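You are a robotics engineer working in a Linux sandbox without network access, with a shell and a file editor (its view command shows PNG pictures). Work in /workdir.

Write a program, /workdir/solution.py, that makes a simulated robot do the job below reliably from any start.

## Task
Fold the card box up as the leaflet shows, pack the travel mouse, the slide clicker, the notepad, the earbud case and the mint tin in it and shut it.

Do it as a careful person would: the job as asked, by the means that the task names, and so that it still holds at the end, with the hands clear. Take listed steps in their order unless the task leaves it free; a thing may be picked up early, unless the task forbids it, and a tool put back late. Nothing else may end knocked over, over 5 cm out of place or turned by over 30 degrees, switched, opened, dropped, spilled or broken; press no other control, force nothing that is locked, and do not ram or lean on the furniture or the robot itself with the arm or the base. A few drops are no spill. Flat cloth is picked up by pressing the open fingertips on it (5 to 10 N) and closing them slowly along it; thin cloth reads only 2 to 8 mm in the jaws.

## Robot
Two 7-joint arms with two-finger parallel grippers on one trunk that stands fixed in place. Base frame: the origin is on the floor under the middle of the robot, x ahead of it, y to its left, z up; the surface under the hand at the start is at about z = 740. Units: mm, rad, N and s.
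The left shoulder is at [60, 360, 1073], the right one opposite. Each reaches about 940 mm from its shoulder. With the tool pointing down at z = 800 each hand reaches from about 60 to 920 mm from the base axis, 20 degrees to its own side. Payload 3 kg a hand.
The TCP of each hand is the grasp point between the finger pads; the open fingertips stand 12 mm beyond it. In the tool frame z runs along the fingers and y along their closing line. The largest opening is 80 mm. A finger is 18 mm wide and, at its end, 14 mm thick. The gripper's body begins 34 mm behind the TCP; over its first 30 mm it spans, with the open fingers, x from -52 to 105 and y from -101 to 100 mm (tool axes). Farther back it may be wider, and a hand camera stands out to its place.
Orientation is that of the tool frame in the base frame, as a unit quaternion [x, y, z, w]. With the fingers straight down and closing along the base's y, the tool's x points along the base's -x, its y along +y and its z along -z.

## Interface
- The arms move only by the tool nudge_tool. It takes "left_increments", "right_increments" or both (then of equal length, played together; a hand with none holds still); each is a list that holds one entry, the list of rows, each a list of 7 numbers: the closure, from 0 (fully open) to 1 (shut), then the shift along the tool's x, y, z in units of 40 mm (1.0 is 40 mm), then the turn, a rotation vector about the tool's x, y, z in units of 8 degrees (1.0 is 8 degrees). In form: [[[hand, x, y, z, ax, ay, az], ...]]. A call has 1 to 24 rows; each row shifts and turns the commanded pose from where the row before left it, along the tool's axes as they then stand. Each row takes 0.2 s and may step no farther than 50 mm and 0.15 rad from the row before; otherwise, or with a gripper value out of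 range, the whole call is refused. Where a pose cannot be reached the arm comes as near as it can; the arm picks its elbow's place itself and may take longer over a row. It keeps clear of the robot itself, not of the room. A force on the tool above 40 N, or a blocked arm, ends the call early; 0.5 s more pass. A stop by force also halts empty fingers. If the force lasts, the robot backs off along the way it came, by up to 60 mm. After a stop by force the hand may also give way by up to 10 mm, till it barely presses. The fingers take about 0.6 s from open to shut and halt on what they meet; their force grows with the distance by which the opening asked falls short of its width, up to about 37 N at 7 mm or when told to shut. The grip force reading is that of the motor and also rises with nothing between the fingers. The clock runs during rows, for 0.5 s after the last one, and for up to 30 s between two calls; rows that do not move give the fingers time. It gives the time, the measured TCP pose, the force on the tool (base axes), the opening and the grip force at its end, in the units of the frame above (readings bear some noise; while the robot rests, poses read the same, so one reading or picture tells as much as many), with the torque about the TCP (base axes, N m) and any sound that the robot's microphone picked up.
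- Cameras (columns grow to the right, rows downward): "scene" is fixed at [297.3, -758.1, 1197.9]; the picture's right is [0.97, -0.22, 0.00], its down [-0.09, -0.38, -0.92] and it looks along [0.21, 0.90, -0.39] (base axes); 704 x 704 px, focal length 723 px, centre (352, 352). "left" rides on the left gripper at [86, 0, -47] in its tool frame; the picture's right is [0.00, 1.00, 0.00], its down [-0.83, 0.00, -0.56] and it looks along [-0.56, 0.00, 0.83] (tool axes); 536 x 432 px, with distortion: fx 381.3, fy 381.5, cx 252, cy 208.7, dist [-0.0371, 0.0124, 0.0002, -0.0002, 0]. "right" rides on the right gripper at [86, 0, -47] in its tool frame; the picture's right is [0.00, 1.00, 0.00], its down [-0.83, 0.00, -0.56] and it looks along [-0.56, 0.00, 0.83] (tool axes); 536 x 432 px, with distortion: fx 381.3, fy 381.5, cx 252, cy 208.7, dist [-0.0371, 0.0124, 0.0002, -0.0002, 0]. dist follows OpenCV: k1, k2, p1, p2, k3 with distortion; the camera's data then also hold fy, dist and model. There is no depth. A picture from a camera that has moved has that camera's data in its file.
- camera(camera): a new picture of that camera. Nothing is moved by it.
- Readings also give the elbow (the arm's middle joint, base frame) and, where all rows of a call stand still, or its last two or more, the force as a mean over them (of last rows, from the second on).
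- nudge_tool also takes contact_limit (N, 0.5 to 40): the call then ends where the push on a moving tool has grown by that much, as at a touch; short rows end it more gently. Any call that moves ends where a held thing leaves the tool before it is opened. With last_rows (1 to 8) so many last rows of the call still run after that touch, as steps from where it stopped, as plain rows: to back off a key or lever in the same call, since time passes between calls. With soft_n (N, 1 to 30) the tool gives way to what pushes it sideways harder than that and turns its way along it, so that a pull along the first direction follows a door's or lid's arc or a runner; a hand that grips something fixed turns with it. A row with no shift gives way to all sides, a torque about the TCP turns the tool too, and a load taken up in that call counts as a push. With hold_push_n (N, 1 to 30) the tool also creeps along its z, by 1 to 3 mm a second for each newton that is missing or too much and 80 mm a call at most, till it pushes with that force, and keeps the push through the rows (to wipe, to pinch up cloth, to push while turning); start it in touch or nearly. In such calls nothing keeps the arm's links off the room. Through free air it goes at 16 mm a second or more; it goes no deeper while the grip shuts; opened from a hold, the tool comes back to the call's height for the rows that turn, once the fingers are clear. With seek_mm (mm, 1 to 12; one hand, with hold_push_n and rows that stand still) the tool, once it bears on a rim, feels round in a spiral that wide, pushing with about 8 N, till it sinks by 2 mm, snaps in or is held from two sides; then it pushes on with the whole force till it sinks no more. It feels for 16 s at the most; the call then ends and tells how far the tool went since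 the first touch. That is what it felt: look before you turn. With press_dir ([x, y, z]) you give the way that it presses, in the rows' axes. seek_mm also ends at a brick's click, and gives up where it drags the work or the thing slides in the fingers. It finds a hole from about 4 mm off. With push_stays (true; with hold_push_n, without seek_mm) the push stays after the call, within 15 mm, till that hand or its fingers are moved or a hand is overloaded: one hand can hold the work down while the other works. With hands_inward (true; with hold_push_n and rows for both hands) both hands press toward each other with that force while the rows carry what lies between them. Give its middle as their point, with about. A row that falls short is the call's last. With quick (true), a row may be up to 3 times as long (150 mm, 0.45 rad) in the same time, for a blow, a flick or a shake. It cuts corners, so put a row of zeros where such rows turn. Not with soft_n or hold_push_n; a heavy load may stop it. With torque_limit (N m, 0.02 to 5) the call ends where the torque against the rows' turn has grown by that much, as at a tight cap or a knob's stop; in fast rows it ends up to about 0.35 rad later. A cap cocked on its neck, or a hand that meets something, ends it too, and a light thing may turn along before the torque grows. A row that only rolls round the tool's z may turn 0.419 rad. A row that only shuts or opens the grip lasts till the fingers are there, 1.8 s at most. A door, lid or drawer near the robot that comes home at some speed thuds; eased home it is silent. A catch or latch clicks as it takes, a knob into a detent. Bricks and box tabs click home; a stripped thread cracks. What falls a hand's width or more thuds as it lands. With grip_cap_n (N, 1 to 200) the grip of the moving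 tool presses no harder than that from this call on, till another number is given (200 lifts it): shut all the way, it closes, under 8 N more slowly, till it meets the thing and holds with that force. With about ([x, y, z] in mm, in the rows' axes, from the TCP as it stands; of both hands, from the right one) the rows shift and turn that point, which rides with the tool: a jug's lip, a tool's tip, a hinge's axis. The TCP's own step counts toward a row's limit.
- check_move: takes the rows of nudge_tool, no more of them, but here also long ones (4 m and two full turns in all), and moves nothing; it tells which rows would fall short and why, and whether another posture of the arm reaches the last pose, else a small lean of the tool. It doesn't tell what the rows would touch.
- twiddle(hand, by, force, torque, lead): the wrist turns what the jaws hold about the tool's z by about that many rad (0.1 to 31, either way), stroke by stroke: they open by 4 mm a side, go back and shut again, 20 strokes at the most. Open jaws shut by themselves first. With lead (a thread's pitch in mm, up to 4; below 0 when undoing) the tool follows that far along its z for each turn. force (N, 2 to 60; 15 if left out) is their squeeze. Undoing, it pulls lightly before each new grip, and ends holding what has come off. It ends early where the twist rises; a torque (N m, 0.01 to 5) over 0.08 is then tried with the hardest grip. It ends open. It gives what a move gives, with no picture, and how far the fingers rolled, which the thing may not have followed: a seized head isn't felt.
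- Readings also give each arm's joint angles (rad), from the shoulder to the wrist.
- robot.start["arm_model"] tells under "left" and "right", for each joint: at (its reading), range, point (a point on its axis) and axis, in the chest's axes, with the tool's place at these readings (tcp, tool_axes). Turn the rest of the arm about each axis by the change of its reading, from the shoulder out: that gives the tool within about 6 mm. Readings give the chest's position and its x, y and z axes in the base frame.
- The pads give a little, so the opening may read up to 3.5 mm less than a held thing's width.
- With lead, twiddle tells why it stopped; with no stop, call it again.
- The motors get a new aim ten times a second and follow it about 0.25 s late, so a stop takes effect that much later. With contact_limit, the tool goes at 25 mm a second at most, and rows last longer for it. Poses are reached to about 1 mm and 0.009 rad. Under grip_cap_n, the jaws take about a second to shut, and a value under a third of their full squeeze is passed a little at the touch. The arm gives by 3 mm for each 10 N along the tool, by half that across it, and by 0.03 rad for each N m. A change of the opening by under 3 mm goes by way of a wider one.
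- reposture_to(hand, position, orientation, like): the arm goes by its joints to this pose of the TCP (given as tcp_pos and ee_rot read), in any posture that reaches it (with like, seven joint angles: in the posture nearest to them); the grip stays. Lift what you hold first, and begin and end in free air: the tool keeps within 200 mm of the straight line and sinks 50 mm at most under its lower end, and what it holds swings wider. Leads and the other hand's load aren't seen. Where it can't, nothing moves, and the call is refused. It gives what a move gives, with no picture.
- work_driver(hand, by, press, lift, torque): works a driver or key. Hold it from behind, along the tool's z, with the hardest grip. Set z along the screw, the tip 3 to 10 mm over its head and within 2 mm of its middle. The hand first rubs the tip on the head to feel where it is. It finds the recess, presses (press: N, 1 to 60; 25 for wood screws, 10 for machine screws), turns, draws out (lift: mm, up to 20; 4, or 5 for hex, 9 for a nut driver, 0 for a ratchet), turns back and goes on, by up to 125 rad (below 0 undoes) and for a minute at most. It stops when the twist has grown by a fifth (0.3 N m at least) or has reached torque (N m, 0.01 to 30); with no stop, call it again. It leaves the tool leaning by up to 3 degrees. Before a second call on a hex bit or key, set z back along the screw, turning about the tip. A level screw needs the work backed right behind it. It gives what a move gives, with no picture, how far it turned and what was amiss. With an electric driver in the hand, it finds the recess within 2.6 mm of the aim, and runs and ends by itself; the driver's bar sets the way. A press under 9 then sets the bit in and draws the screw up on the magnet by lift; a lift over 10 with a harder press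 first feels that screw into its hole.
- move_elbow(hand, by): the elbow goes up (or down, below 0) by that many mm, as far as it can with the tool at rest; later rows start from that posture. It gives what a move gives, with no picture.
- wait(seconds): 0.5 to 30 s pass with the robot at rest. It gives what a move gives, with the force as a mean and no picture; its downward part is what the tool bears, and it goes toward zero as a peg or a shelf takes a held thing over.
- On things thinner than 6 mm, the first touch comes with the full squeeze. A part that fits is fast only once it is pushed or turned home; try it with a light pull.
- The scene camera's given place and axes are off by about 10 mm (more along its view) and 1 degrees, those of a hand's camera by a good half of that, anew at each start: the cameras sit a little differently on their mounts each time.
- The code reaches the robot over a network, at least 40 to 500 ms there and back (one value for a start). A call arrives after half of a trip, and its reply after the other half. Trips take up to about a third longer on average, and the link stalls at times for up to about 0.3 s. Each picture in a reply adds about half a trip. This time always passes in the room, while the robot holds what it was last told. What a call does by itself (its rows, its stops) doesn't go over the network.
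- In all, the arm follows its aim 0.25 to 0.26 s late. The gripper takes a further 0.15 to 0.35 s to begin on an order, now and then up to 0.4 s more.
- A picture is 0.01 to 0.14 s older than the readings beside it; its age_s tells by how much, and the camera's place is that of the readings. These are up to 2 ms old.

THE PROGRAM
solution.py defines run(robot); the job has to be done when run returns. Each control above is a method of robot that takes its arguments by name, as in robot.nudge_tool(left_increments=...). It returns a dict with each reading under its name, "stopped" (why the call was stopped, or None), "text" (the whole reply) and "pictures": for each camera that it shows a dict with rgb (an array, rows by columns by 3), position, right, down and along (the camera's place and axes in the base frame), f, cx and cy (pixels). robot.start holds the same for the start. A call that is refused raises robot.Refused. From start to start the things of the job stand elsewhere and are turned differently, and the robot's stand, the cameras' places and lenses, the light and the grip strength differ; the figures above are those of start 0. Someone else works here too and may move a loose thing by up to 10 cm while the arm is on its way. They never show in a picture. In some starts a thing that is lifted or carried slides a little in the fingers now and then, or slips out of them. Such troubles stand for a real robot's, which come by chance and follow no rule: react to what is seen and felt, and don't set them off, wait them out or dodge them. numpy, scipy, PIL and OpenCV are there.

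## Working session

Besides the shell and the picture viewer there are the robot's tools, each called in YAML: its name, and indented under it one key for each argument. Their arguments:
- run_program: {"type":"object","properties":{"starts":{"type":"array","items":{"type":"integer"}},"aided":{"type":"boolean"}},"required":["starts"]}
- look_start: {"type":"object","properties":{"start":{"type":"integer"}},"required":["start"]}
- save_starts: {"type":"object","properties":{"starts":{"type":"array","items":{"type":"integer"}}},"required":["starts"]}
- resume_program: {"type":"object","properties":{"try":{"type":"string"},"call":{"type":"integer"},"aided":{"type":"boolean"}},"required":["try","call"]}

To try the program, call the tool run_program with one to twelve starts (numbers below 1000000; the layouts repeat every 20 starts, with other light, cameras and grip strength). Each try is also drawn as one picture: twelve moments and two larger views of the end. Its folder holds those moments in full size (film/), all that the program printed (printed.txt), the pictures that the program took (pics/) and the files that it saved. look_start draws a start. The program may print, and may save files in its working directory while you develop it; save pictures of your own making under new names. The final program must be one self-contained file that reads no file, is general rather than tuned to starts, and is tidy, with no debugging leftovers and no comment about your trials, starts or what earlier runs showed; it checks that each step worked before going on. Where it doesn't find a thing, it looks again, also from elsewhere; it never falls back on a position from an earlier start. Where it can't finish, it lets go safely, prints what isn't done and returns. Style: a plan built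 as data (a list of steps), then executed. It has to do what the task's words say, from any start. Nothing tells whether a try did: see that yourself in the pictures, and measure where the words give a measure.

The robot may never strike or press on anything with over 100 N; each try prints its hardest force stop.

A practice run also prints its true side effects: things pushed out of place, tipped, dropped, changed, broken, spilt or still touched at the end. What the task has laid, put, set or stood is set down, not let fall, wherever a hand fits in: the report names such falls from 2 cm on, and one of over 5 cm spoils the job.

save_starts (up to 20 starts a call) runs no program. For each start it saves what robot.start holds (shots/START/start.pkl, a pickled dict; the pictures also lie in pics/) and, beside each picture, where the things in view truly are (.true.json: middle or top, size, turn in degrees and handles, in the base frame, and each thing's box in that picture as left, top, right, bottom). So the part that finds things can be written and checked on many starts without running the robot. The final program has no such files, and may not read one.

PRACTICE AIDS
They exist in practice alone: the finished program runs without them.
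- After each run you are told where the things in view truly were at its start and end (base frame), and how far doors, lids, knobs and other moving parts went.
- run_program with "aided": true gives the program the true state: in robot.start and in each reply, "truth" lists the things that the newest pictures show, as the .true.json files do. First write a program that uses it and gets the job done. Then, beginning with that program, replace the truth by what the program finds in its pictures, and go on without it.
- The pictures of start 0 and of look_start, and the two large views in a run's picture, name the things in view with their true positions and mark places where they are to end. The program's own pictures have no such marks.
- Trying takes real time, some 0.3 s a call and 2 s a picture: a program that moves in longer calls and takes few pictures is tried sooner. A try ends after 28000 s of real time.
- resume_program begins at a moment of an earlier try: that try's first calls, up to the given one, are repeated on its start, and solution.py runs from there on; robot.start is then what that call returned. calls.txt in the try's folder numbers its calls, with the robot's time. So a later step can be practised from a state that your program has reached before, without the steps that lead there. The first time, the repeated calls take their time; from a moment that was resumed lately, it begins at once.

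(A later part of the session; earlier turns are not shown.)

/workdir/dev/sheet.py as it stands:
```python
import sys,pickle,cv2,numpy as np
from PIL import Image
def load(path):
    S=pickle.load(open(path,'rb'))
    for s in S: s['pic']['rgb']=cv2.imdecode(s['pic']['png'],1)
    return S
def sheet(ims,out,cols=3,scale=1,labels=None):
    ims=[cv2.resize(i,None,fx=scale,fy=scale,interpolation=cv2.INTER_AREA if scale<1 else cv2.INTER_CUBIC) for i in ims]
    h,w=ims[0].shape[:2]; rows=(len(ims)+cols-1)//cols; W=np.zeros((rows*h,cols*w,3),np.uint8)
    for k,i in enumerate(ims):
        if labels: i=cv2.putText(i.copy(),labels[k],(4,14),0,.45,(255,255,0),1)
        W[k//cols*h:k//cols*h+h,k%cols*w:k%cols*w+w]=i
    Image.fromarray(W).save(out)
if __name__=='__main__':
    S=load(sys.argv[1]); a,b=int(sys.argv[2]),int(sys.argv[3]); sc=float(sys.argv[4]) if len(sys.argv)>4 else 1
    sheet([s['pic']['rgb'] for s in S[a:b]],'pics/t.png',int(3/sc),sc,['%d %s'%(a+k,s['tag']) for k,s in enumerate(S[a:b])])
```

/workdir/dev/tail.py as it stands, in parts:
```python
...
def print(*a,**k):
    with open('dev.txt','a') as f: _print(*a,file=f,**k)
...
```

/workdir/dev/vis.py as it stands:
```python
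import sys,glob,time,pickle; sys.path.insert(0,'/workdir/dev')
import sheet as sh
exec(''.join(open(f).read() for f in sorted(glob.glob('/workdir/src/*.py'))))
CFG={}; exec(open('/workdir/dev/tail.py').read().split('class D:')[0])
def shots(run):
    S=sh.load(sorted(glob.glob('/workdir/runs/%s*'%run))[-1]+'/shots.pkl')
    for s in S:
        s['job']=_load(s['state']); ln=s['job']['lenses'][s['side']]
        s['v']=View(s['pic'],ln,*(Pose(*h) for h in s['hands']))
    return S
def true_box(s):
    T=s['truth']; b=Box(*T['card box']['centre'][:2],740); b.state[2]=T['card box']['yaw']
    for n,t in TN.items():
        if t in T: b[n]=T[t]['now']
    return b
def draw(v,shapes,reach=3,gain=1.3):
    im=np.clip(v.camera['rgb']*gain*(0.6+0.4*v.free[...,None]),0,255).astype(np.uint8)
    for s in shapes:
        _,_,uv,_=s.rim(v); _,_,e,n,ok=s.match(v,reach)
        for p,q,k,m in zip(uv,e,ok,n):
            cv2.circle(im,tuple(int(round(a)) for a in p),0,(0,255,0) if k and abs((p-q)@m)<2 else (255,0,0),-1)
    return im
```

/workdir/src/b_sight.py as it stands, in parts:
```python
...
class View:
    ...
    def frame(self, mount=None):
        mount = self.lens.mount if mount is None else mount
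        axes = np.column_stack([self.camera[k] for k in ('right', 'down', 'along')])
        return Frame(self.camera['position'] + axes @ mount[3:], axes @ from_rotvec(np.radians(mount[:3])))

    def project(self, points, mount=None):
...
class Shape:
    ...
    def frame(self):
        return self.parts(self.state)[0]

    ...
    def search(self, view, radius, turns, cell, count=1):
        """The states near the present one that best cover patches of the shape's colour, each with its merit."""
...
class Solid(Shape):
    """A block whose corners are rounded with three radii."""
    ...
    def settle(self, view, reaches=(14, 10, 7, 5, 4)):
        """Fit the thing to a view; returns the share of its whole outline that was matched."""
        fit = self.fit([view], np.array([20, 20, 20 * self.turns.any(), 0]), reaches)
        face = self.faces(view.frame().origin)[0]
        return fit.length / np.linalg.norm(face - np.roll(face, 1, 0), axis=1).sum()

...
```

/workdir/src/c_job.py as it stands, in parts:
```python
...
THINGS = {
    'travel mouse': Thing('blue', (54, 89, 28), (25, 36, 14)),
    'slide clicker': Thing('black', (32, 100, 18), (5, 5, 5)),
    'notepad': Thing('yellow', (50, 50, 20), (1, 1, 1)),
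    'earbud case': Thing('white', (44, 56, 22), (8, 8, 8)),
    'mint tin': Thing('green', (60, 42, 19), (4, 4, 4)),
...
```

```bash
cd /workdir; for s in 1 11 14 16; do echo == $s; sed -n '/^11 raise the far wing/,/^17 pack/p' runs/064_start$s/printed.txt | grep -v "^1[0-9] " | cut -c1-170;  sed -n '/^22 shut/,$p' runs/064_start$s/printed.txt | head -5| cut -c1-170; tail -1 runs/064_start$s/printed.txt; done
```

```text
== 1
  see#33  0.95 0.93 0.95 0.94 moved [ 8 -8  1] fw=51 (49) | wt79 iw100 fw49
  see#34  0.96 0.96 0.96 0.96 moved [0 0 0] fw=85 (82) | wt81 iw98 fw82
  see#35  0.98 0.92 0.98 0.90 moved [-10  -2   0] nw=51 (49) | wt79 iw100 nw49
  see#36  0.97 0.86 0.97 0.97 moved [ 2  0 -1] nw=79 (77) | wt82 iw97 nw77
HITCH 372 []
    . 372  box 0,0,2,-0,0 
set the near wing square: the near wing stands at only 79 degrees
  see#37  0.97 0.86 0.97 0.97 moved [0 0 0] nw=79 (77) | 
  see#38  0.96 0.85 0.85 0.96 moved [1 1 0] nw=89 (88) | wt85 iw94 nw88
  see#39  0.95 0.93 0.95 0.85 moved [-1  9  0] lf=57 (49) | wt83 iw96 lf49
  see#40  0.91 0.53 0.91 0.63 0.20 0.76 0.75 moved [0 3 0] bw=44 (43) | wt81 iw98 bw43
22 shut the lid call 518 t=1131 box [412  10   1]
  see#53  0.93 0.64 0.93 0.64 0.42 0.76 0.78 moved [-1 -1  0] bw=39 (37) | 
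  see#54  0.94 0.71 0.77 0.71 0.77 0.95 0.94 moved [-3 -1  0] l=85 (92) | bw90 l92 lf87 nbe90 fbe90 fw88
23 press the front home call 551 t=1199 box [408   7   1]
  see#55  0.93 0.72 0.74 0.56 0.69 0.93 0.85 moved [0 1 0] l=86 (94) | wt89 iw92 lf85
end t=1246 real 1214 table 740.1 FW90 wt89 iw92 bw89 l94 lf85 ns90 nfe90 nbe90 nw88 fs90 ffe90 fbe90 fw88
== 11
  see#31  0.86 0.84 0.86 0.87 moved [10  0  1] fw=53 (50) | wt83 iw96 fw50
  see#32  0.90 0.84 0.90 0.90 moved [0 2 0] fw=84 (81) | wt86 iw93 fw81
  see#33  0.98 0.91 0.98 0.98 moved [-9 -3 -1] nw=51 (49) | wt84 iw95 nw49
  see#34  0.98 0.86 0.99 0.98 moved [ 2  0 -1] nw=79 (78) | wt87 iw92 nw78
HITCH 353 []
    . 353  box -1,0,1,0,0 
set the near wing square: the near wing stands at only 79 degrees
  see#35  0.97 0.86 0.97 0.97 moved [0 1 0] nw=79 (78) | 
  see#36  0.97 0.85 0.85 0.97 moved [1 1 0] nw=89 (88) | nw88
  see#37  0.96 0.94 0.96 0.85 moved [-1  9  0] lf=56 (49) | wt84 iw95 lf49
  see#38  0.90 0.60 0.90 0.63 0.48 0.75 0.73 moved [ 1 -1  0] bw=42 (42) | wt82 iw97 bw42
22 shut the lid call 497 t=1087 box [511   8   0]
  see#51  0.91 0.58 0.91 0.55 0.53 0.76 0.75 moved [ 0 -1  0] bw=39 (36) | 
   ! 510 shut_lid:1275 row 3 (left hand): the force on the tool passed its limit at 45 
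HITCH 510 [('shut_lid', 1275), ('go', 210), ('play', 167)]
    . 510  box -6,-2,2,-1,0 wt80 iw99 bw90 l41 fbe90 fw78 L(10,68,94 F0,1,4 g79) R(1,-101,43 F1,-2,-2 g80)
end t=1319 real 1299 table 740.2 FW90 wt76 iw102 bw78 l30 lf49 ns89 nfe90 nbe89 nw87 fs88 ffe90 fbe89 fw74
== 14
  see#29  0.87 0.85 0.87 0.86 moved [10 -1  1] fw=53 (50) | wt82 iw97 fw50
  see#30  0.91 0.91 0.90 0.90 moved [0 1 0] fw=84 (81) | wt85 iw94 fw81
  see#31  0.99 0.92 0.99 0.99 moved [-7  0 -1] nw=51 (50) | wt83 iw96 nw50
  see#32  0.98 0.86 0.87 0.98 moved [ 3  1 -1] nw=82 (81) | wt85 iw94 nw81
  see#33  0.97 0.97 0.97 0.93 moved [1 8 0] lf=47 (50) | wt84 iw96 lf50 nbe84
  see#34  0.94 0.83 0.94 0.58 0.46 0.77 0.77 moved [ 1 -1 -1] bw=42 (42) | wt81 iw98 bw42 nbe86
22 shut the lid call 468 t=1141 box [563  17  -1]
  see#47  0.94 0.52 0.94 0.65 0.50 0.78 0.77 moved [-1  0  0] bw=38 (39) | 
   ! 480 shut_lid:1275 row 4 (left hand): the force on the tool passed its limit at 47 
HITCH 480 [('shut_lid', 1275), ('go', 210), ('play', 167)]
    . 480  box -4,-6,1,-0,0 bw91 l41 fbe91 fw79 L(8,67,93 F1,4,3 g80) R(0,-104,44 F-1,-3,0 g80)
end t=1398 real 1346 table 740.2 FW90 wt76 iw103 bw79 l30 lf50 ns88 nfe90 nbe89 nw74 fs88 ffe90 fbe89 fw75
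== 16
  see#29  0.89 0.89 0.89 0.90 moved [ 9 -1  1] fw=52 (49) | wt80 iw100 fw49
  see#30  0.95 0.88 0.94 0.94 moved [0 0 0] fw=83 (81) | wt86 iw94 fw81
  see#31  0.98 0.90 0.98 0.98 moved [-8  1 -1] nw=51 (49) | wt83 iw96 nw49
  see#32  0.96 0.85 0.96 0.96 moved [ 2  1 -1] nw=80 (79) | wt86 iw93 nw79
HITCH 341 []
    . 341  box 0,-1,1,-0,0 
set the near wing square: the near wing stands at only 80 degrees
  see#33  0.96 0.84 0.96 0.96 moved [0 0 0] nw=80 (79) | 
  see#34  0.96 0.83 0.83 0.96 moved [1 1 0] nw=88 (86) | nw86
  see#35  0.95 0.94 0.95 0.87 moved [1 9 0] lf=57 (49) | wt84 iw95 lf49
  see#36  0.92 0.58 0.90 0.63 0.64 0.78 0.79 moved [1 1 0] bw=43 (43) | wt81 iw98 bw43
22 shut the lid call 492 t=1120 box [412  -8  -1]
  see#51  0.92 0.67 0.93 0.67 0.19 0.77 0.77 moved [0 0 0] bw=34 (37) | 
   ! 504 shut_lid:1275 row 3 (left hand): the force on the tool passed its limit at 46 
HITCH 504 [('shut_lid', 1275), ('go', 210), ('play', 167)]
    . 504  box -6,-3,1,-0,0 wt79 iw100 bw91 l41 fbe91 fw78 L(8,70,91 F1,2,2 g79) R(-1,-101,44 F0,-3,-0 g79)
end t=1362 real 1387 table 740.1 FW90 wt76 iw103 bw79 l30 lf49 ns89 nfe90 nbe89 nw86 fs88 ffe90 fbe89 fw74
```

```bash
cd /workdir; ls runs/064_start11/film runs/064_start11/pics | head -40; sed -n 1,12p runs/064_start11/calls.txt | cut -c1-300; cat dev/layouts.py; python3 dev/layouts.py | cut -c1-200
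```

```text
runs/064_start11/film:
00_0s.png
01_39s.png
02_94s.png
03_136s.png
04_218s.png
05_311s.png
06_479s.png
07_665s.png
08_822s.png
09_962s.png
10_1189s.png
11_1319s.png

runs/064_start11/pics:
000_left.json
000_left.png
000_right.json
000_right.png
000_scene.json
000_scene.png
002_right.json
002_right.png
004_left.json
004_left.png
008_left.json
008_left.png
011_left.json
011_left.png
013_left.json
013_left.png
018_right.json
018_right.png
020_right.json
020_right.png
022_right.json
022_right.png
025_right.json
025_right.png
027_right.json
1 1.8 s nudge_tool
2 2.0 s camera
3 3.8 s nudge_tool
4 4.0 s camera
5 5.8 s nudge_tool
6 8.3 s nudge_tool
7 8.5 s camera
8 11.3 s nudge_tool
9 11.4 s camera
10 14.8 s nudge_tool
11 15.0 s camera
12 18.2 s nudge_tool
import json,glob,numpy as np
def truth(k):
    T={}
    for f in sorted(glob.glob(f'/workdir/shots/{k}/pics/*.true.json')):
        for t in json.load(open(f))['things']: T[t['name']]=t
    return T
EDGE=dict(enumerate([255,305,405,355,405,255,255,355,355,355,405,405,255,355,405,255,305,305,405,405]))
if __name__=='__main__':
  for k in range(20):
    T=truth(k); f=lambda n:'%4d,%4d'%tuple(T[n]['centre'][:2]) if n in T else '    ?    '
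    l=T.get('box leaflet')
    print('%2d e%d box %s %3d | leaf %s %s |'%(k,EDGE[k]-6,f('card box'),T['card box']['yaw'],f('box leaflet'),'%3d'%(l['yaw']+90) if l else ''),*[f(n) for n in ('travel mouse','slide clicker','notepad','earbud case','mint tin')],'| roll',f('black bag roll'))
 0 e249 box  408, 200   5 | leaf  702, 209   9 |  330, -77  443,-216  320,-202  676, -76  521, -29 | roll  450,-325
 1 e299 box  503,  71  -2 | leaf  785, -15   0 |  437,-222  481,-319  589,-280  548,-168  671,-349 | roll  500,-475
 2 e399 box  589, 266 -25 | leaf     ?      |  456, -20  491,-183  629,-151  726,-125  665,  -5 | roll  600,-275
 3 e349 box  519, 117  23 | leaf     ?      |  457,-170  628,-242  514,-264  683,-330  629,-139 | roll  550,-425
 4 e399 box  561, 140  10 | leaf     ?      |  594,-280  479,-246  767,-244  742,-151  600,-126 | roll  600,-425
 5 e249 box  403, 244   1 | leaf  723, 274  -4 |  349, -58  423,-198  573,-110  481, -22  587,-233 | roll  450,-325
 6 e249 box  469, 188  -5 | leaf  714, 194  -3 |  541,-193  371,-218  664, -99  319, -42  422, -87 | roll  450,-325
 7 e349 box  496, 173 -17 | leaf     ?      |  425,-165  592,-202  673,-108  539,-107  678,-190 | roll  550,-375
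 8 e349 box  492, 181 -15 | leaf     ?      |  500, -95  500,-222  641,-249  691,-174  647, -69 | roll  550,-325
 9 e349 box  511, 232  30 | leaf     ?      |  440, -66  630, -68  509,-196  711,-244  602,-227 | roll  550,-325
10 e399 box  549, 168   8 | leaf     ?      |  509,-123  582,-250  680,-200  647, -71  770,-204 | roll  600,-375
11 e399 box  546,  91 -22 | leaf     ?      |  514,-208  704,-172  488,-303  655,-278  767,-359 | roll  600,-475
12 e249 box  441, 241  15 | leaf  719, 136  -7 |  337, -82  500,-197  504,  13  408,  13  294,  25 | roll  450,-275
13 e349 box  496, 119   9 | leaf     ?      |  451,-145  652,-142  425,-290  611,-246  754,-143 | roll  550,-375
14 e399 box  583,  60   7 | leaf     ?      |  521,-212  639,-374  619,-259  711,-278  721,-149 | roll     ?    
15 e249 box  450, 193  10 | leaf  718, 141  -2 |     ?      513, -99  592,-241  409,-185  505,-188 | roll  450,-375
16 e299 box  500,  35  14 | leaf  785,  47   0 |  384,-184  512,-279  465,-393  385,-335  651,-252 | roll  500,-475
17 e299 box  457, 159  -7 | leaf     ?      |  429, -83  423,-185  569,-290  399,-297  581, -70 | roll  500,-375
18 e399 box  594,  66  23 | leaf     ?      |  533,-205  564,-334  777,-332  697,-255  780,-240 | roll  600,-475
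19 e399 box  559, 243  26 | leaf     ?      |  569, -60  474,-163  668,-252  718,-104  622,-161 | roll  600,-325
```

```bash
cd /workdir; for s in 2 1 11 14 16; do echo == $s; sed -n '/^9 raise the front/,/^11 raise/p' runs/064_start$s/printed.txt | head -16| cut -c1-170; done;  grep -E "^10 " runs/064_start2/log.txt | head -18 | cut -d'|' -f1,3 | cut -c1-200; echo;  grep -E "^10 " runs/064_start11/log.txt | head -18 | cut -d'|' -f1,3 | cut -c1-200
```

```text
== 2
9 raise the front wall call 198 t=413 box [510 228   0]
  see#25  0.98 0.98 0.72 0.98 0.72 0.73 moved [1 0 0] FW=52 (49) | FW49 wt12 iw33
10 roll the inner wall in call 229 t=479 box [522 181   0]
   ! 237 roll_front:1173 row 5 (right hand): the held thing left the tool; the commanded 
HITCH 243 [('roll_front', 1176)]
    . 243  box 1,3,2,-0,0 FW90 wt40 iw118 nfe90 ffe90 L(2,240,15 F-4,0,24 g80) R(1,-72,42 F-1,8,18 g17)
roll the inner wall in: the inner wall has not turned down
  see#26  0.78 0.87 0.76 0.78 0.98 0.68 moved [1 3 0] FW=54 (51) | FW51 wt23 iw67 nfe85 ffe85
10 roll the inner wall in call 252 t=522 box [524 184   0]
   ! 260 roll_front:1173 row 3 (right hand): the force on the tool passed its limit at 43
HITCH 260 [('roll_front', 1173), ('go', 210), ('play', 167)]
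    . 260  box 3,10,2,-0,0 FW63 wt29 iw70 L(2,240,15 F-0,1,4 g80) R(4,-67,77 F0,-2,3 g45)
roll the inner wall in: stopped in row 3 (right hand): the force on the tool passed its limit at 43 N (the readings are from after the stop); the commanded pose is now th
  see#27  0.98 0.77 0.75 0.78 0.98 0.67 moved [ 3 10  0] FW=54 (51) | FW51 wt23 iw67
10 roll the inner wall in call 267 t=553 box [526 194   0]
   ! 275 roll_front:1173 row 3 (right hand): the force on the tool passed its limit at 45
== 1
9 raise the front wall call 234 t=523 box [408  63   2]
  see#31  0.98 0.96 0.72 0.98 0.72 0.76 moved [-1  0  0] FW=50 (49) | FW49 wt12 iw30
10 roll the inner wall in call 269 t=596 box [419  19   1]
   ! 279 roll_front:1173 row 4 (right hand): the held thing left the tool; the commanded 
   ! 291 roll_front:1181  heard: click, click
   ! 293 roll_front:1181 row 2 (right hand): the force on the tool passed its limit at 42
HITCH 293 [('roll_front', 1181), ('press', 260), ('shift', 213)]
    . 293  box 3,1,2,-1,0 FW90 wt82 iw98 nfe90 ffe90 L(2,240,15 F1,3,3 g80) R(1,-77,19 F-0,0,3 g10)
roll the inner wall in: stopped in row 2 (right hand): the force on the tool passed its limit at 42 N (the readings are from after the stop); the commanded pose is now th
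  see#32  0.82 0.88 0.90 0.81 0.99 0.99 moved [2 0 0] FW=91 (90) | ns89 fs89
11 raise the far wing call 303 t=663 box [422  19   1]
== 11
9 raise the front wall call 212 t=469 box [509  55   1]
  see#29  0.99 0.84 0.72 0.99 0.72 0.75 moved [0 1 0] FW=53 (49) | FW49 wt12 iw33
10 roll the inner wall in call 245 t=540 box [521  13   0]
   ! 254 roll_front:1173 row 4 (right hand): the held thing left the tool; the commanded 
   ! 269 roll_front:1181  heard: click, click
  see#30  0.99 0.74 0.81 0.77 0.69 0.99 moved [ 2 -1  0] FW=92 (89) | FW89 wt85 iw94 ns89 nfe90 fs89 ffe90
11 raise the far wing call 280 t=617 box [522  13   0]
== 14
9 raise the front wall call 186 t=443 box [559  74   0]
   ! 188 view_from:739  (row 8: the arm is stretched; short by 9.0 mm and 0.017 rad)
HITCH 200 [('lift_front', 1129), ('clasp', 1016)]
    . 200  box -46,3,10,14,5 FW10 wt19 iw21 bw4 L(75,26,105 F0,0,0 g60) R(5,-139,58 F0,0,-0 g6)
raise the front wall: the inner wall is not between the fingers
  see#25  0.89 0.07 0.23 0.10 0.05 0.01 moved [-51  14  13] FW=-1 (1) | FW1 wt8 iw13 bw-0
9 raise the front wall call 208 t=500 box [539 171  13]
   ! 210 view_from:739  (row 8: the arm is stretched; short by 10.0 mm and 0.017 rad)
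  see#27  0.90 0.91 0.91 0.90 0.66 0.66 moved [-5  2  0] FW=52 (49) | FW49 iw37
10 roll the inner wall in call 241 t=580 box [566  29   0]
   ! 264 roll_front:1181  heard: click, click
  see#28  0.98 0.81 0.83 0.78 0.99 0.98 moved [ 1 -1  0] FW=92 (89) | FW89 wt85 iw94 ns89 nfe90 fs89 ffe90
11 raise the far wing call 274 t=667 box [568  28   0]
== 16
9 raise the front wall call 204 t=463 box [405  46   0]
  see#27  0.98 0.94 0.72 0.98 0.72 0.75 moved [ 1  2 -1] FW=54 (49) | FW49 wt12 iw31
10 roll the inner wall in call 239 t=541 box [422   4  -1]
   ! 260 roll_front:1181  heard: click, click
  see#28  0.98 0.84 0.86 0.78 0.98 0.98 moved [ 0 -1  0] FW=90 (90) | FW90 wt81 iw98 ns89 nfe90 fs89 ffe90
11 raise the far wing call 271 t=624 box [422   3  -1]
10 230 483 nudge_ roll_front:1156 | [400,-268,1022] [0.3,-0.6,0,2.7,0,0.9,0.3] F[1,0,0] g79.4
10 231 484 nudge_ pin:887 | [400,-268,1022] [0.3,-0.6,0,2.7,0,0.9,0.3] F[-0,-0,0] g79.4
10 232 486 nudge_ pin:888 | [400,-268,1022] [0.3,-0.6,0,2.7,0,0.9,0.3] F[-0,-1,0] g79.4
10 233 489 nudge_ roll_front:1168 | [522,6,872] [0.5,0.4,0.2,2.1,0.1,0.5,0.5] F[1,-1,-0] g61.8
10 234 491 nudge_ roll_front:1169 | [522,9,827] [0.5,0.5,0.2,2.1,0.1,0.4,0.5] F[0,0,-0] g61.8
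10 235 494 nudge_ roll_front:1170 | [522,98,803] [0.3,0.7,0.4,2,0.3,0.2,0.3] F[1,-3,2] g61.5
10 236 496 nudge_ roll_front:1173 | [522,113,801] [0.4,0.7,0.4,2,0.3,0.2,0.4] F[-1,-2,3] g42.5
10 237 498 nudge_ roll_front:1173 | [523,112,792] [0.4,0.7,0.3,1.9,0.3,0.3,0.4] F[0,-0,4] g41.2
10 238 500 nudge_ roll_front:1173 | [523,112,792] [0.4,0.7,0.3,1.9,0.3,0.3,0.4] F[2,0,3] g41.3
10 239 500 nudge_ roll_front:1173 | [523,111,790] [0.5,0.7,0.3,1.9,0.3,0.3,0.4] F[2,-1,3] g41.3
10 240 502 nudge_ roll_front:1173 | [523,112,787] [0.6,0.7,0.2,1.9,0.2,0.4,0.5] F[2,4,9] g35.3
10 241 503 nudge_ roll_front:1173 | [523,113,785] [0.7,0.7,0.1,1.8,0.1,0.5,0.7] F[-2,7,14] g29.1
10 242 504 nudge_ roll_front:1173 | [523,112,785] [0.8,0.7,-0,1.8,0,0.6,0.8] F[-2,8,18] g24.1
10 243 506 nudge_ roll_front:1174 | [523,109,782] [0.8,0.7,-0,1.8,0,0.6,0.8] F[-1,8,18] g17.1
10 244 507 nudge_ clear_hands:1568 | [524,107,780] [0.8,0.7,-0,1.8,0,0.6,0.8] F[-0,-4,2] g10.1
10 245 509 nudge_ clear_hands:1570 | [523,108,781] [0.8,0.7,-0,1.8,0,0.6,0.8] F[-0,2,2] g41.0
10 246 510 nudge_ clear_hands:1574 | [523,107,830] [0.8,0.6,-0,1.8,0,0.7,0.8] F[-0,-0,0] g40.7
10 247 512 nudge_ clear_hands:1574 | [523,107,830] [0.8,0.6,-0,1.8,0,0.7,0.8] F[-0,1,0] g40.7

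10 246 544 nudge_ roll_front:1156 | [399,-271,1018] [0.2,-0.6,0,2.8,0,0.9,0.3] F[1,1,1] g79.7
10 247 545 nudge_ pin:887 | [399,-270,1018] [0.2,-0.6,0,2.8,0,0.9,0.3] F[-0,-1,0] g79.7
10 248 547 nudge_ pin:888 | [398,-271,1018] [0.2,-0.6,0,2.8,0,0.9,0.3] F[-1,-2,-0] g79.7
10 249 549 nudge_ roll_front:1168 | [521,-161,876] [0.4,0.2,0,2.4,0.3,0.5,0.1] F[-0,1,0] g61.8
10 250 550 nudge_ roll_front:1169 | [520,-160,823] [0.3,0.3,0.1,2.4,0.4,0.4,0] F[-0,-0,-1] g61.8
10 251 554 nudge_ roll_front:1170 | [520,-71,800] [0.1,0.5,0.4,2.3,0.8,0.3,-0.3] F[-0,-3,2] g61.4
10 252 556 nudge_ roll_front:1173 | [520,-56,798] [0.2,0.5,0.4,2.3,0.8,0.3,-0.3] F[-0,-1,3] g42.2
10 253 558 nudge_ roll_front:1173 | [520,-54,788] [0.2,0.5,0.3,2.3,0.7,0.2,-0.2] F[1,0,3] g41.1
10 254 560 nudge_ roll_front:1173 | [520,-55,783] [0.4,0.5,0.2,2.2,0.6,0.3,0] F[-1,1,2] g35.4
10 255 561 nudge_ roll_front:1173 | [520,-56,783] [0.4,0.5,0.2,2.2,0.6,0.3,0] F[1,2,2] g35.5
10 256 562 nudge_ roll_front:1173 | [520,-56,782] [0.4,0.5,0.1,2.2,0.6,0.3,0] F[1,2,4] g35.5
10 257 563 nudge_ roll_front:1173 | [520,-57,780] [0.6,0.5,-0,2.2,0.4,0.3,0.2] F[-0,6,10] g28.5
10 258 565 nudge_ roll_front:1173 | [520,-58,780] [0.8,0.5,-0.2,2.2,0.3,0.4,0.4] F[-3,6,15] g22.7
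10 259 567 nudge_ roll_front:1174 | [520,-65,774] [0.8,0.6,-0.2,2.2,0.2,0.4,0.4] F[0,4,5] g8.7
10 260 568 nudge_ roll_front:1177 | [520,-65,774] [0.8,0.6,-0.2,2.2,0.2,0.4,0.4] F[2,4,4] g8.6
10 261 570 nudge_ roll_front:1181 | [520,-65,773] [0.8,0.6,-0.2,2.2,0.2,0.4,0.4] F[-5,2,20] g8.6
10 262 572 nudge_ roll_front:1181 | [520,-65,773] [0.8,0.6,-0.2,2.2,0.2,0.4,0.4] F[-8,-0,27] g8.6
10 263 574 nudge_ roll_front:1181 | [521,-65,765] [0.8,0.6,-0.2,2.2,0.2,0.4,0.4] F[-1,5,13] g9.1
```

```bash
cd /workdir; sed -n '/^3 raise the far/,$p' runs/064_start12/printed.txt | head -14| cut -c1-260;  grep -E "^3 " runs/064_start12/log.txt | head -22 | cut -c1-200; echo; grep -E "^3 " runs/064_start5/log.txt | sed -n 6,10p | cut -c1-200; cat dev/kin.py
```

```text
3 raise the far side call 115 t=235 box [399 254   2]
   ! 128 lift_far_side:1061  (row 1: the arm would meet the other arm; short by 18.0 mm and 0.0 rad)
HITCH 128 [('lift_far_side', 1061), ('shift', 213), ('go', 210)]
    . 128  box 3,0,8,0,6 fs67 L(106,12,40 F-1,-0,1 g3) R(-108,-31,60 F-0,0,1 g70)
raise the far side: a pose is out of reach
   ! 131 clear_hands:1574  (row 1: the arm would meet the other arm; short by 5.0 mm and 0.0 rad)
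   ! 132 clear_hands:1574  (row 1: the arm would meet the other arm; short by 7.0 mm and 0.0 rad)
   ! 133 clear_hands:1574  (row 1: the arm would meet the other arm; short by 7.0 mm and 0.0 rad)
   ! 134 clear_hands:1574  (row 1: the arm would meet the other arm; short by 6.0 mm and 0.0 rad)
   ! 135 clear_hands:1574  (row 1: the arm would meet the other arm; short by 7.0 mm and 0.0 rad)
   ! 137 park:730  (row 1: the arm would meet the other arm; short by 32.0 mm and 0.0 rad)
   ! 138 park:730  (row 1: the arm would meet the other arm; short by 32.0 mm and 0.0 rad)
   ! 139 park:730  (row 1: the arm would meet the other arm; short by 33.0 mm and 0.0 rad)
   ! 140 park:730  (row 1: the arm would meet the other arm; short by 33.0 mm and 0.0 rad)
3 116 237 nudge_ park:730 | [419,519,1009] [-0,-0.4,-0.4,2.6,-0.2,0.9,-0.3] F[0,-1,1] g79.9 | [400,-270,1022] [0.2,-0.6,0.1,2.7,0,1,0.2] F[0,-1,0] g79.8
3 117 238 repost straighten:252 | [419,519,1008] [-0.4,-0.4,-0,2.6,0,0.9,-0.4] F[-0,0,-1] g79.9 | [400,-270,1022] [0.2,-0.6,0.1,2.7,0,1,0.2] F[-0,-0,-0] g79.8
3 118 242 nudge_ hold_wall:918 | [419,519,1009] [-0.4,-0.4,-0,2.6,0,0.9,-0.4] F[0,-0,-1] g79.9 | [304,223,828] [0.8,0.6,0.4,1.9,-0.3,0.7,-0.2] F[0,-0,-0] g40.0
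3 119 243 nudge_ hold_wall:919 | [419,519,1009] [-0.4,-0.4,-0,2.6,0,0.9,-0.4] F[-1,1,0] g79.9 | [304,220,781] [0.9,0.7,0.3,1.9,-0.4,0.6,-0.2] F[-1,-1,0] g40.0
3 120 245 nudge_ hold_wall:920 | [419,519,1009] [-0.4,-0.4,-0,2.6,0,0.9,-0.4] F[-0,-1,-1] g79.9 | [304,220,781] [0.8,0.7,0.3,1.9,-0.4,0.6,-0.2] F[-1,-0,1] g2.4
3 121 248 nudge_ carry:902 | [419,519,1009] [-0.4,-0.4,-0,2.6,0,0.9,-0.4] F[-0,-0,0] g79.9 | [215,224,781] [1,0.7,0.3,2,-0.4,0.6,-0] F[-0,-0,0] g2.6
3 122 250 nudge_ tip:909 | [419,519,1009] [-0.4,-0.4,-0,2.6,0,0.9,-0.4] F[-0,1,-1] g79.9 | [208,223,774] [1.2,0.6,0.2,2,-0.6,0.5,0.2] F[0,-2,2] g2.6
3 123 253 nudge_ hook:1009 | [438,262,831] [0.1,0.2,0.2,2.6,0.1,0.7,-1.4] F[0,-0,-1] g60.0 | [207,223,774] [1.2,0.6,0.2,2,-0.6,0.5,0.2] F[-1,1,2] g2.6
3 124 254 nudge_ hook:1010 | [441,265,768] [0.1,0.4,0.1,2.5,0,0.6,-1.4] F[0,-0,1] g60.0 | [207,224,775] [1.2,0.6,0.2,2,-0.6,0.5,0.2] F[-1,-2,5] g2.6
3 125 256 nudge_ hook:1011 | [417,265,779] [0.1,0.3,0.2,2.6,0,0.5,-1.4] F[0,-0,0] g60.0 | [207,224,774] [1.2,0.6,0.2,2,-0.6,0.5,0.2] F[0,0,2] g2.6
3 126 258 nudge_ lift_far_side:1059 | [417,265,779] [0.1,0.3,0.2,2.6,0,0.5,-1.4] F[-0,1,-0] g60.0 | [207,223,774] [1.2,0.6,0.2,2,-0.6,0.5,0.2] F[1,0,-1] g70.1
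3 127 259 nudge_ clasp:1014 | [417,265,780] [0.1,0.3,0.2,2.6,0,0.5,-1.4] F[1,-0,0] g2.6 | [207,223,774] [1.2,0.6,0.2,2,-0.6,0.5,0.2] F[0,0,-0] g70.1
3 128 260 nudge_ lift_far_side:1061 | [417,265,780] [0.1,0.3,0.2,2.6,0,0.5,-1.4] F[-1,0,1] g2.6 | [202,223,800] [1.2,0.6,0.2,2,-0.6,0.6,0.2] F[-0,0,1] g70.1
3 129 262 nudge_ clear_hands:1568 | [418,265,764] [0.1,0.3,0.1,2.6,0,0.5,-1.4] F[0,0,1] g2.6 | [202,223,800] [1.2,0.6,0.2,2,-0.6,0.6,0.2] F[-0,0,0] g70.1
3 130 263 nudge_ clear_hands:1570 | [418,265,764] [0.1,0.3,0.1,2.6,0,0.5,-1.4] F[0,0,0] g32.6 | [202,223,800] [1.2,0.6,0.2,2,-0.6,0.6,0.2] F[-0,0,-0] g70.1
3 131 264 nudge_ clear_hands:1574 | [418,265,764] [0.1,0.3,0.1,2.6,0,0.5,-1.4] F[1,0,-0] g32.6 | [202,223,803] [1.2,0.6,0.2,2,-0.6,0.6,0.2] F[1,-0,-0] g70.1
3 132 265 nudge_ clear_hands:1574 | [418,265,764] [0.1,0.3,0.1,2.6,0,0.5,-1.4] F[0,0,1] g32.6 | [202,223,803] [1.2,0.6,0.2,2,-0.6,0.6,0.2] F[0,0,-1] g70.1
3 133 266 nudge_ clear_hands:1574 | [418,265,764] [0.1,0.3,0.1,2.6,0,0.5,-1.4] F[-0,-1,0] g32.6 | [202,223,803] [1.2,0.6,0.2,2,-0.6,0.6,0.2] F[-1,0,1] g70.1
3 134 266 nudge_ clear_hands:1574 | [418,265,764] [0.1,0.3,0.1,2.6,0,0.5,-1.4] F[-1,2,-0] g32.6 | [202,223,803] [1.2,0.6,0.2,2,-0.6,0.6,0.2] F[0,-0,0] g70.1
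3 135 267 nudge_ clear_hands:1574 | [418,265,764] [0.1,0.3,0.1,2.6,0,0.5,-1.4] F[-0,0,-0] g32.6 | [202,223,803] [1.2,0.6,0.2,2,-0.6,0.6,0.2] F[-0,0,0] g70.1
3 136 269 nudge_ clear_hands:1574 | [432,265,812] [0.1,0.2,0.2,2.6,0.1,0.7,-1.4] F[-0,-0,-0] g32.6 | [202,223,803] [1.2,0.6,0.2,2,-0.6,0.6,0.2] F[0,0,0] g70.1
3 137 270 nudge_ park:730 | [432,265,812] [0.1,0.2,0.2,2.6,0.1,0.7,-1.4] F[-1,-0,-0] g32.6 | [202,223,808] [1.2,0.6,0.2,2,-0.6,0.6,0.2] F[1,0,0] g70.1

3 87 193 nudge_ carry:902 | [421,521,1008] [-0.4,-0.4,0,2.6,0,0.9,-0.4] F[-0,0,0] g79.8 | [214,176,781] [0.9,0.6,0.3,2.2,-0.4,0.5,-0] F[0,1,0] g2.6
3 88 195 nudge_ tip:909 | [421,521,1008] [-0.4,-0.4,0,2.6,0,0.9,-0.4] F[-0,0,0] g79.8 | [208,177,774] [1.2,0.6,0.1,2.2,-0.6,0.4,0.3] F[-0,0,2] g2.6
3 89 198 nudge_ hook:1009 | [438,214,831] [0.1,0.2,0.2,2.5,0.1,0.7,-1.3] F[0,0,0] g60.0 | [207,177,774] [1.2,0.6,0.1,2.2,-0.6,0.4,0.3] F[-1,0,1] g2.6
3 90 200 nudge_ hook:1010 | [440,217,770] [0.1,0.4,0.2,2.5,0,0.6,-1.3] F[0,-0,1] g60.1 | [207,177,775] [1.2,0.6,0.1,2.2,-0.6,0.4,0.3] F[-2,-2,6] g2.6
3 91 202 nudge_ hook:1011 | [416,216,780] [0.1,0.3,0.2,2.6,0.1,0.6,-1.3] F[-0,0,0] g60.1 | [208,176,773] [1.2,0.6,0.1,2.2,-0.6,0.4,0.3] F[1,0,2] g2.6
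import numpy as np, pickle
from scipy.spatial.transform import Rotation as Rot
def rodr(a,t):
    K=np.array([[0,-a[2],a[1]],[a[2],0,-a[0]],[-a[1],a[0],0]]); return np.eye(3)+np.sin(t)*K+(1-np.cos(t))*K@K
class Kin:
    def __init__(s,m):
        s.at=np.array(m['at']); s.lo,s.hi=np.array(m['range']).T; s.pt=np.array(m['point'])+[0,0,1073]; s.ax=np.array(m['axis']); s.ax/=np.linalg.norm(s.ax,axis=1)[:,None]
        s.tcp=np.array(m['tcp'])+[0,0,1073]; s.R0=Rot.from_matrix(np.array(m['tool_axes']).T).as_matrix()
    def fk(s,q):
        R=np.eye(3); t=np.zeros(3); P=[];A=[]
        for i in range(7):
            P.append(R@s.pt[i]+t); A.append(R@s.ax[i]); Q=rodr(s.ax[i],q[i]-s.at[i]); t=R@(s.pt[i]-Q@s.pt[i])+t; R=R@Q
        return R@s.tcp+t,R@s.R0,np.array(P),np.array(A)
    def ik(s,q,p,R,it=30):
        q=q.copy()
        for k in range(it):
            tp,tR,P,A=s.fk(q); e=np.r_[(p-tp)/300,Rot.from_matrix(R@tR.T).as_rotvec()]
            if np.abs(e).max()<3e-4 and k>1: break
            J=np.vstack([np.cross(A,tp-P).T/300,A.T]); m=np.minimum(q-s.lo,s.hi-q)
            g=np.where(m<.35,(.35-m)*np.sign(s.lo+s.hi-2*q),0)*.5; g[2]-=.03*q[2]
            free=np.ones(7)
            for _ in range(3):
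                Jf=J*free; Ji=Jf.T@np.linalg.inv(Jf@Jf.T+1e-4*np.eye(6)); d=Ji@e+(np.eye(7)-Ji@Jf)@(g*free)*(k<it-8)
                d*=min(1,.3/max(1e-9,np.abs(d).max())); bad=((q+d>s.hi)|(q+d<s.lo))&(free>0)
                if not bad.any(): break
                free[bad]=0
            q=np.clip(q+d,s.lo,s.hi)
        tp,tR,_,_=s.fk(q)
        return q,np.linalg.norm(p-tp),np.degrees(Rot.from_matrix(R@tR.T).magnitude())
```

```bash
cd /workdir; cat > /tmp/t.py <<'E'
exec(open('/workdir/dev/vis.py').read())
ims=[];lab=[]
for run in ('064_start0','064_start6'):
    S=shots(run)
    for k,s in enumerate(S[:15]):
        T=s['truth'].get('earbud case')
        if s['side']!='right' or k<10 or not T: continue
        v=s['v']; sol=Solid(*THINGS['earbud case'],740); sol.state[:3]=*T['centre'][:2],T['yaw']
        uv=v.project(np.array(T['centre'])); 
        best=[]
        for d in (0,90):
            sol.state[:3]=*T['centre'][:2],T['yaw']+d; best.append(sol.settle(v))
        so=Solid(*THINGS['earbud case'],740); eye=v.frame().origin; so.state[:2]=eye[:2]
        c=so.search(v,270,so.turns,3.0,3)
        print(run,k,uv.round(),np.round(best,2),[(round(float(m),2),st[:2].round()) for m,st in c], T['centre'][:2])
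        ims.append(np.clip(v.camera['rgb'],0,255).astype(np.uint8)); lab.append('%s %d'%(run,k))
sh.sheet(ims,'/workdir/pics/t.png',5,0.6,lab)
E
python3 /tmp/t.py
```

```text
(no output)
```

View /workdir/pics/t.png

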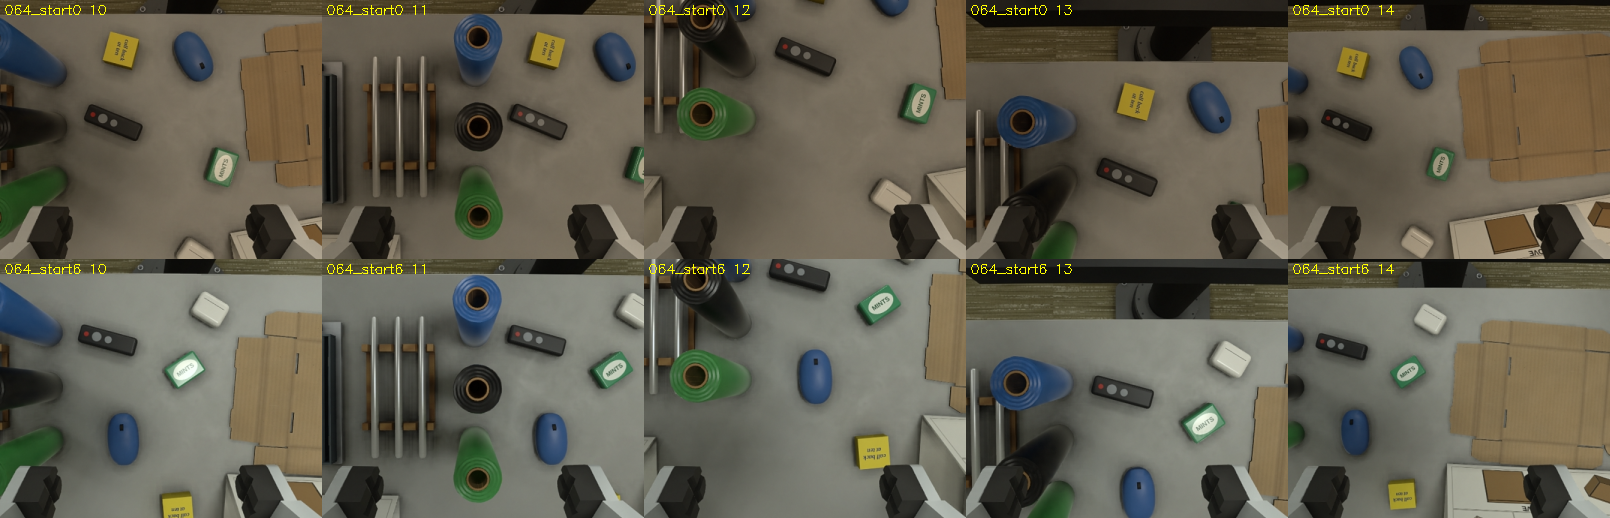

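```bash
cd /workdir; rm -f dev.txt; sed -i "s/^def shots(run):/print=_print\ndef shots(run):/" dev/vis.py; python3 /tmp/t.py; cat dev/items_test.py
```

```text
064_start0 10 [327. 427.] [0.4 0.5] [(0.83, array([526., -14.])), (0.8, array([ 277., -146.])), (0.79, array([685., -74.]))] [676.0, -76.0]
064_start0 11 [494. 422.] [0. 0.] [(0.71, array([ 277., -144.])), (0.55, array([ 274., -351.])), (0.51, array([ 268., -171.]))] [676.0, -76.0]
064_start0 12 [412. 329.] [0.4 0.6] [(0.99, array([665.,  34.])), (0.94, array([683., -68.])), (0.67, array([521., -29.]))] [676.0, -76.0]
064_start0 13 [410. 525.] [0. 0.] [(0.99, array([ 276., -144.])), (0.83, array([ 273., -171.])), (0.8, array([279.,  27.]))] [676.0, -76.0]
064_start0 14 [217. 403.] [0.4 0.7] [(0.94, array([ 273., -151.])), (0.88, array([534.,  35.])), (0.86, array([684., -79.]))] [676.0, -76.0]
064_start6 10 [349.  86.] [0.4 0.7] [(0.79, array([311., -36.])), (0.78, array([338.,  30.])), (0.78, array([284., 111.]))] [319.0, -42.0]
064_start6 11 [523.  87.] [0.4 0.5] [(0.64, array([ 272., -352.])), (0.62, array([ 278., -100.])), (0.49, array([ 431., -241.]))] [319.0, -42.0]
064_start6 12 [433. -24.] [0. 0.] [(1.06, array([631.,  39.])), (0.77, array([385., -18.])), (0.71, array([439., -21.]))] [319.0, -42.0]
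064_start6 13 [440. 168.] [0.4 0.7] [(0.9, array([446., -21.])), (0.78, array([275., -99.])), (0.75, array([275.,  33.]))] [319.0, -42.0]
064_start6 14 [237. 103.] [0.4 1. ] [(0.93, array([570.,   6.])), (0.79, array([456., -27.])), (0.76, array([630.,  21.]))] [319.0, -42.0]
exec(open('/workdir/dev/vis.py').read())
IT={'travel mouse':('blue',(54,89,28),(25,36,14),0),'slide clicker':('black',(32,100,18),(5,5,5),0),'notepad':('yellow',(50,50,20),(1,1,1),0),'earbud case':('white',(44,56,22),(8,8,8),90),'mint tin':('green',(60,42,19),(4,4,4),0)}
ims=[]
for r in sorted(glob.glob('runs/052*')):
    S,ln=views(r+'/shots.pkl'); T=S[0]['truth']; t=T['card box']; b=Box(*t['centre'][:2],740); b.state[2]=t['yaw']
    sp=np.zeros(len(b.state)); sp[:3]=20,20,5; V=[s['v'] for s in S[:9]]; sp[3]=5
    f=b.fit(V[1:],sp,(30,20,12,8,5,4,3,3),True); print(r,f.share,b.state[:4],t['centre'],t['yaw']); t0=time.time()
    try: e=find_table_edge(V[:2],740); print('edge',e.origin,e.axes[:,0],T['blue bag roll']['centre'][0]-100)
    except Hitch as x: print(x)
    l=find_leaflet(V[:5],740,520); L=S[-1]['truth'].get('box leaflet',dict(centre=0,yaw=0)); print('leaf',l.point([96,0,0]),np.degrees(np.arctan2(l.axes[1,0],l.axes[0,0]))-90,L['centre'],L['yaw'],time.time()-t0)
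    shapes=[]
    for c in ('blue','black','green'):
        s=Solid(c,(52,52,164),(26,26,2),740); q=s.spot(V[:1],[(x,y) for x in range(300,800,80) for y in range(-520,-100,80)],42); print(c,round(q,2),s.state[:2]-T[c+' bag roll']['centre'][:2]); shapes.append(s)
    for n,(c,ex,ra,turn) in IT.items():
        s=Solid(c,ex,ra,740); q=s.spot(V[:1],[(520,-170)],300); er=lambda t:np.r_[s.state[:2]-t['centre'][:2],wrap(s.state[2]-t['yaw']-turn,90 if n=='notepad' else 180)]
        out=[round(q,2),er(T[n])]; shapes.append(Solid(c,ex,ra,740)); shapes[-1].state=s.state.copy()
        for z in S[9:]:
            if n in z['tag']: q=s.spot([z['v']],[s.state.copy()],110); out+=[z['tag'][:2],round(q,2),er(z['truth'][n])]; last=draw(z['v'],[s],4)
        print(n,*out); ims.append(last)
    ims.append(draw(V[0],shapes,4)); print(time.time()-t0)
sh.sheet(ims,'pics/t.png',6,.5)
```

```bash
cd /workdir; cat > /tmp/t.py <<'E'
exec(open('/workdir/dev/vis.py').read())
ims=[];lab=[]
for run,ks in (('064_start0',(12,14)),('064_start6',(10,13,14)),('064_start3',(10,)),('064_start9',(10,)),('064_start2',(10,)),('064_start12',(10,)),('064_start5',(10,))):
    S=shots(run)
    for k in ks:
        s=S[k];T=s['truth'].get('earbud case')
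        v=s['v']; sol=Solid(*THINGS['earbud case'],740); sol.state[:3]=*T['centre'][:2],T['yaw']+90
        uv=v.project(np.array(T['centre'])).round().astype(int); q=sol.settle(v)
        im=np.pad(draw(v,[sol],4,1.0),((200,200),(200,200),(0,0)))[uv[1]+150:uv[1]+250,uv[0]+150:uv[0]+250]
        print(run,k,round(q,2),sol.state[:2]-T['centre'][:2])
        ims.append(im); lab.append('%s %d'%(run,k))
sh.sheet(ims,'/workdir/pics/t.png',5,3,lab)
E
python3 /tmp/t.py
```

```text
064_start0 12 0.55 [ 0.3 -1.7]
064_start0 14 0.66 [ 4. -4.]
064_start6 10 0.7 [-0.9  0.1]
064_start6 13 0.73 [-0.7 -0.5]
064_start6 14 0.97 [-3.3  0.4]
064_start3 10 0.13 [ 2.1 -0.5]
064_start9 10 0.98 [ 1.7 -0.3]
064_start2 10 0.88 [1.5 0.2]
064_start12 10 0.95 [ 0.9 -1.5]
064_start5 10 0.93 [ 2.  -0.3]
```

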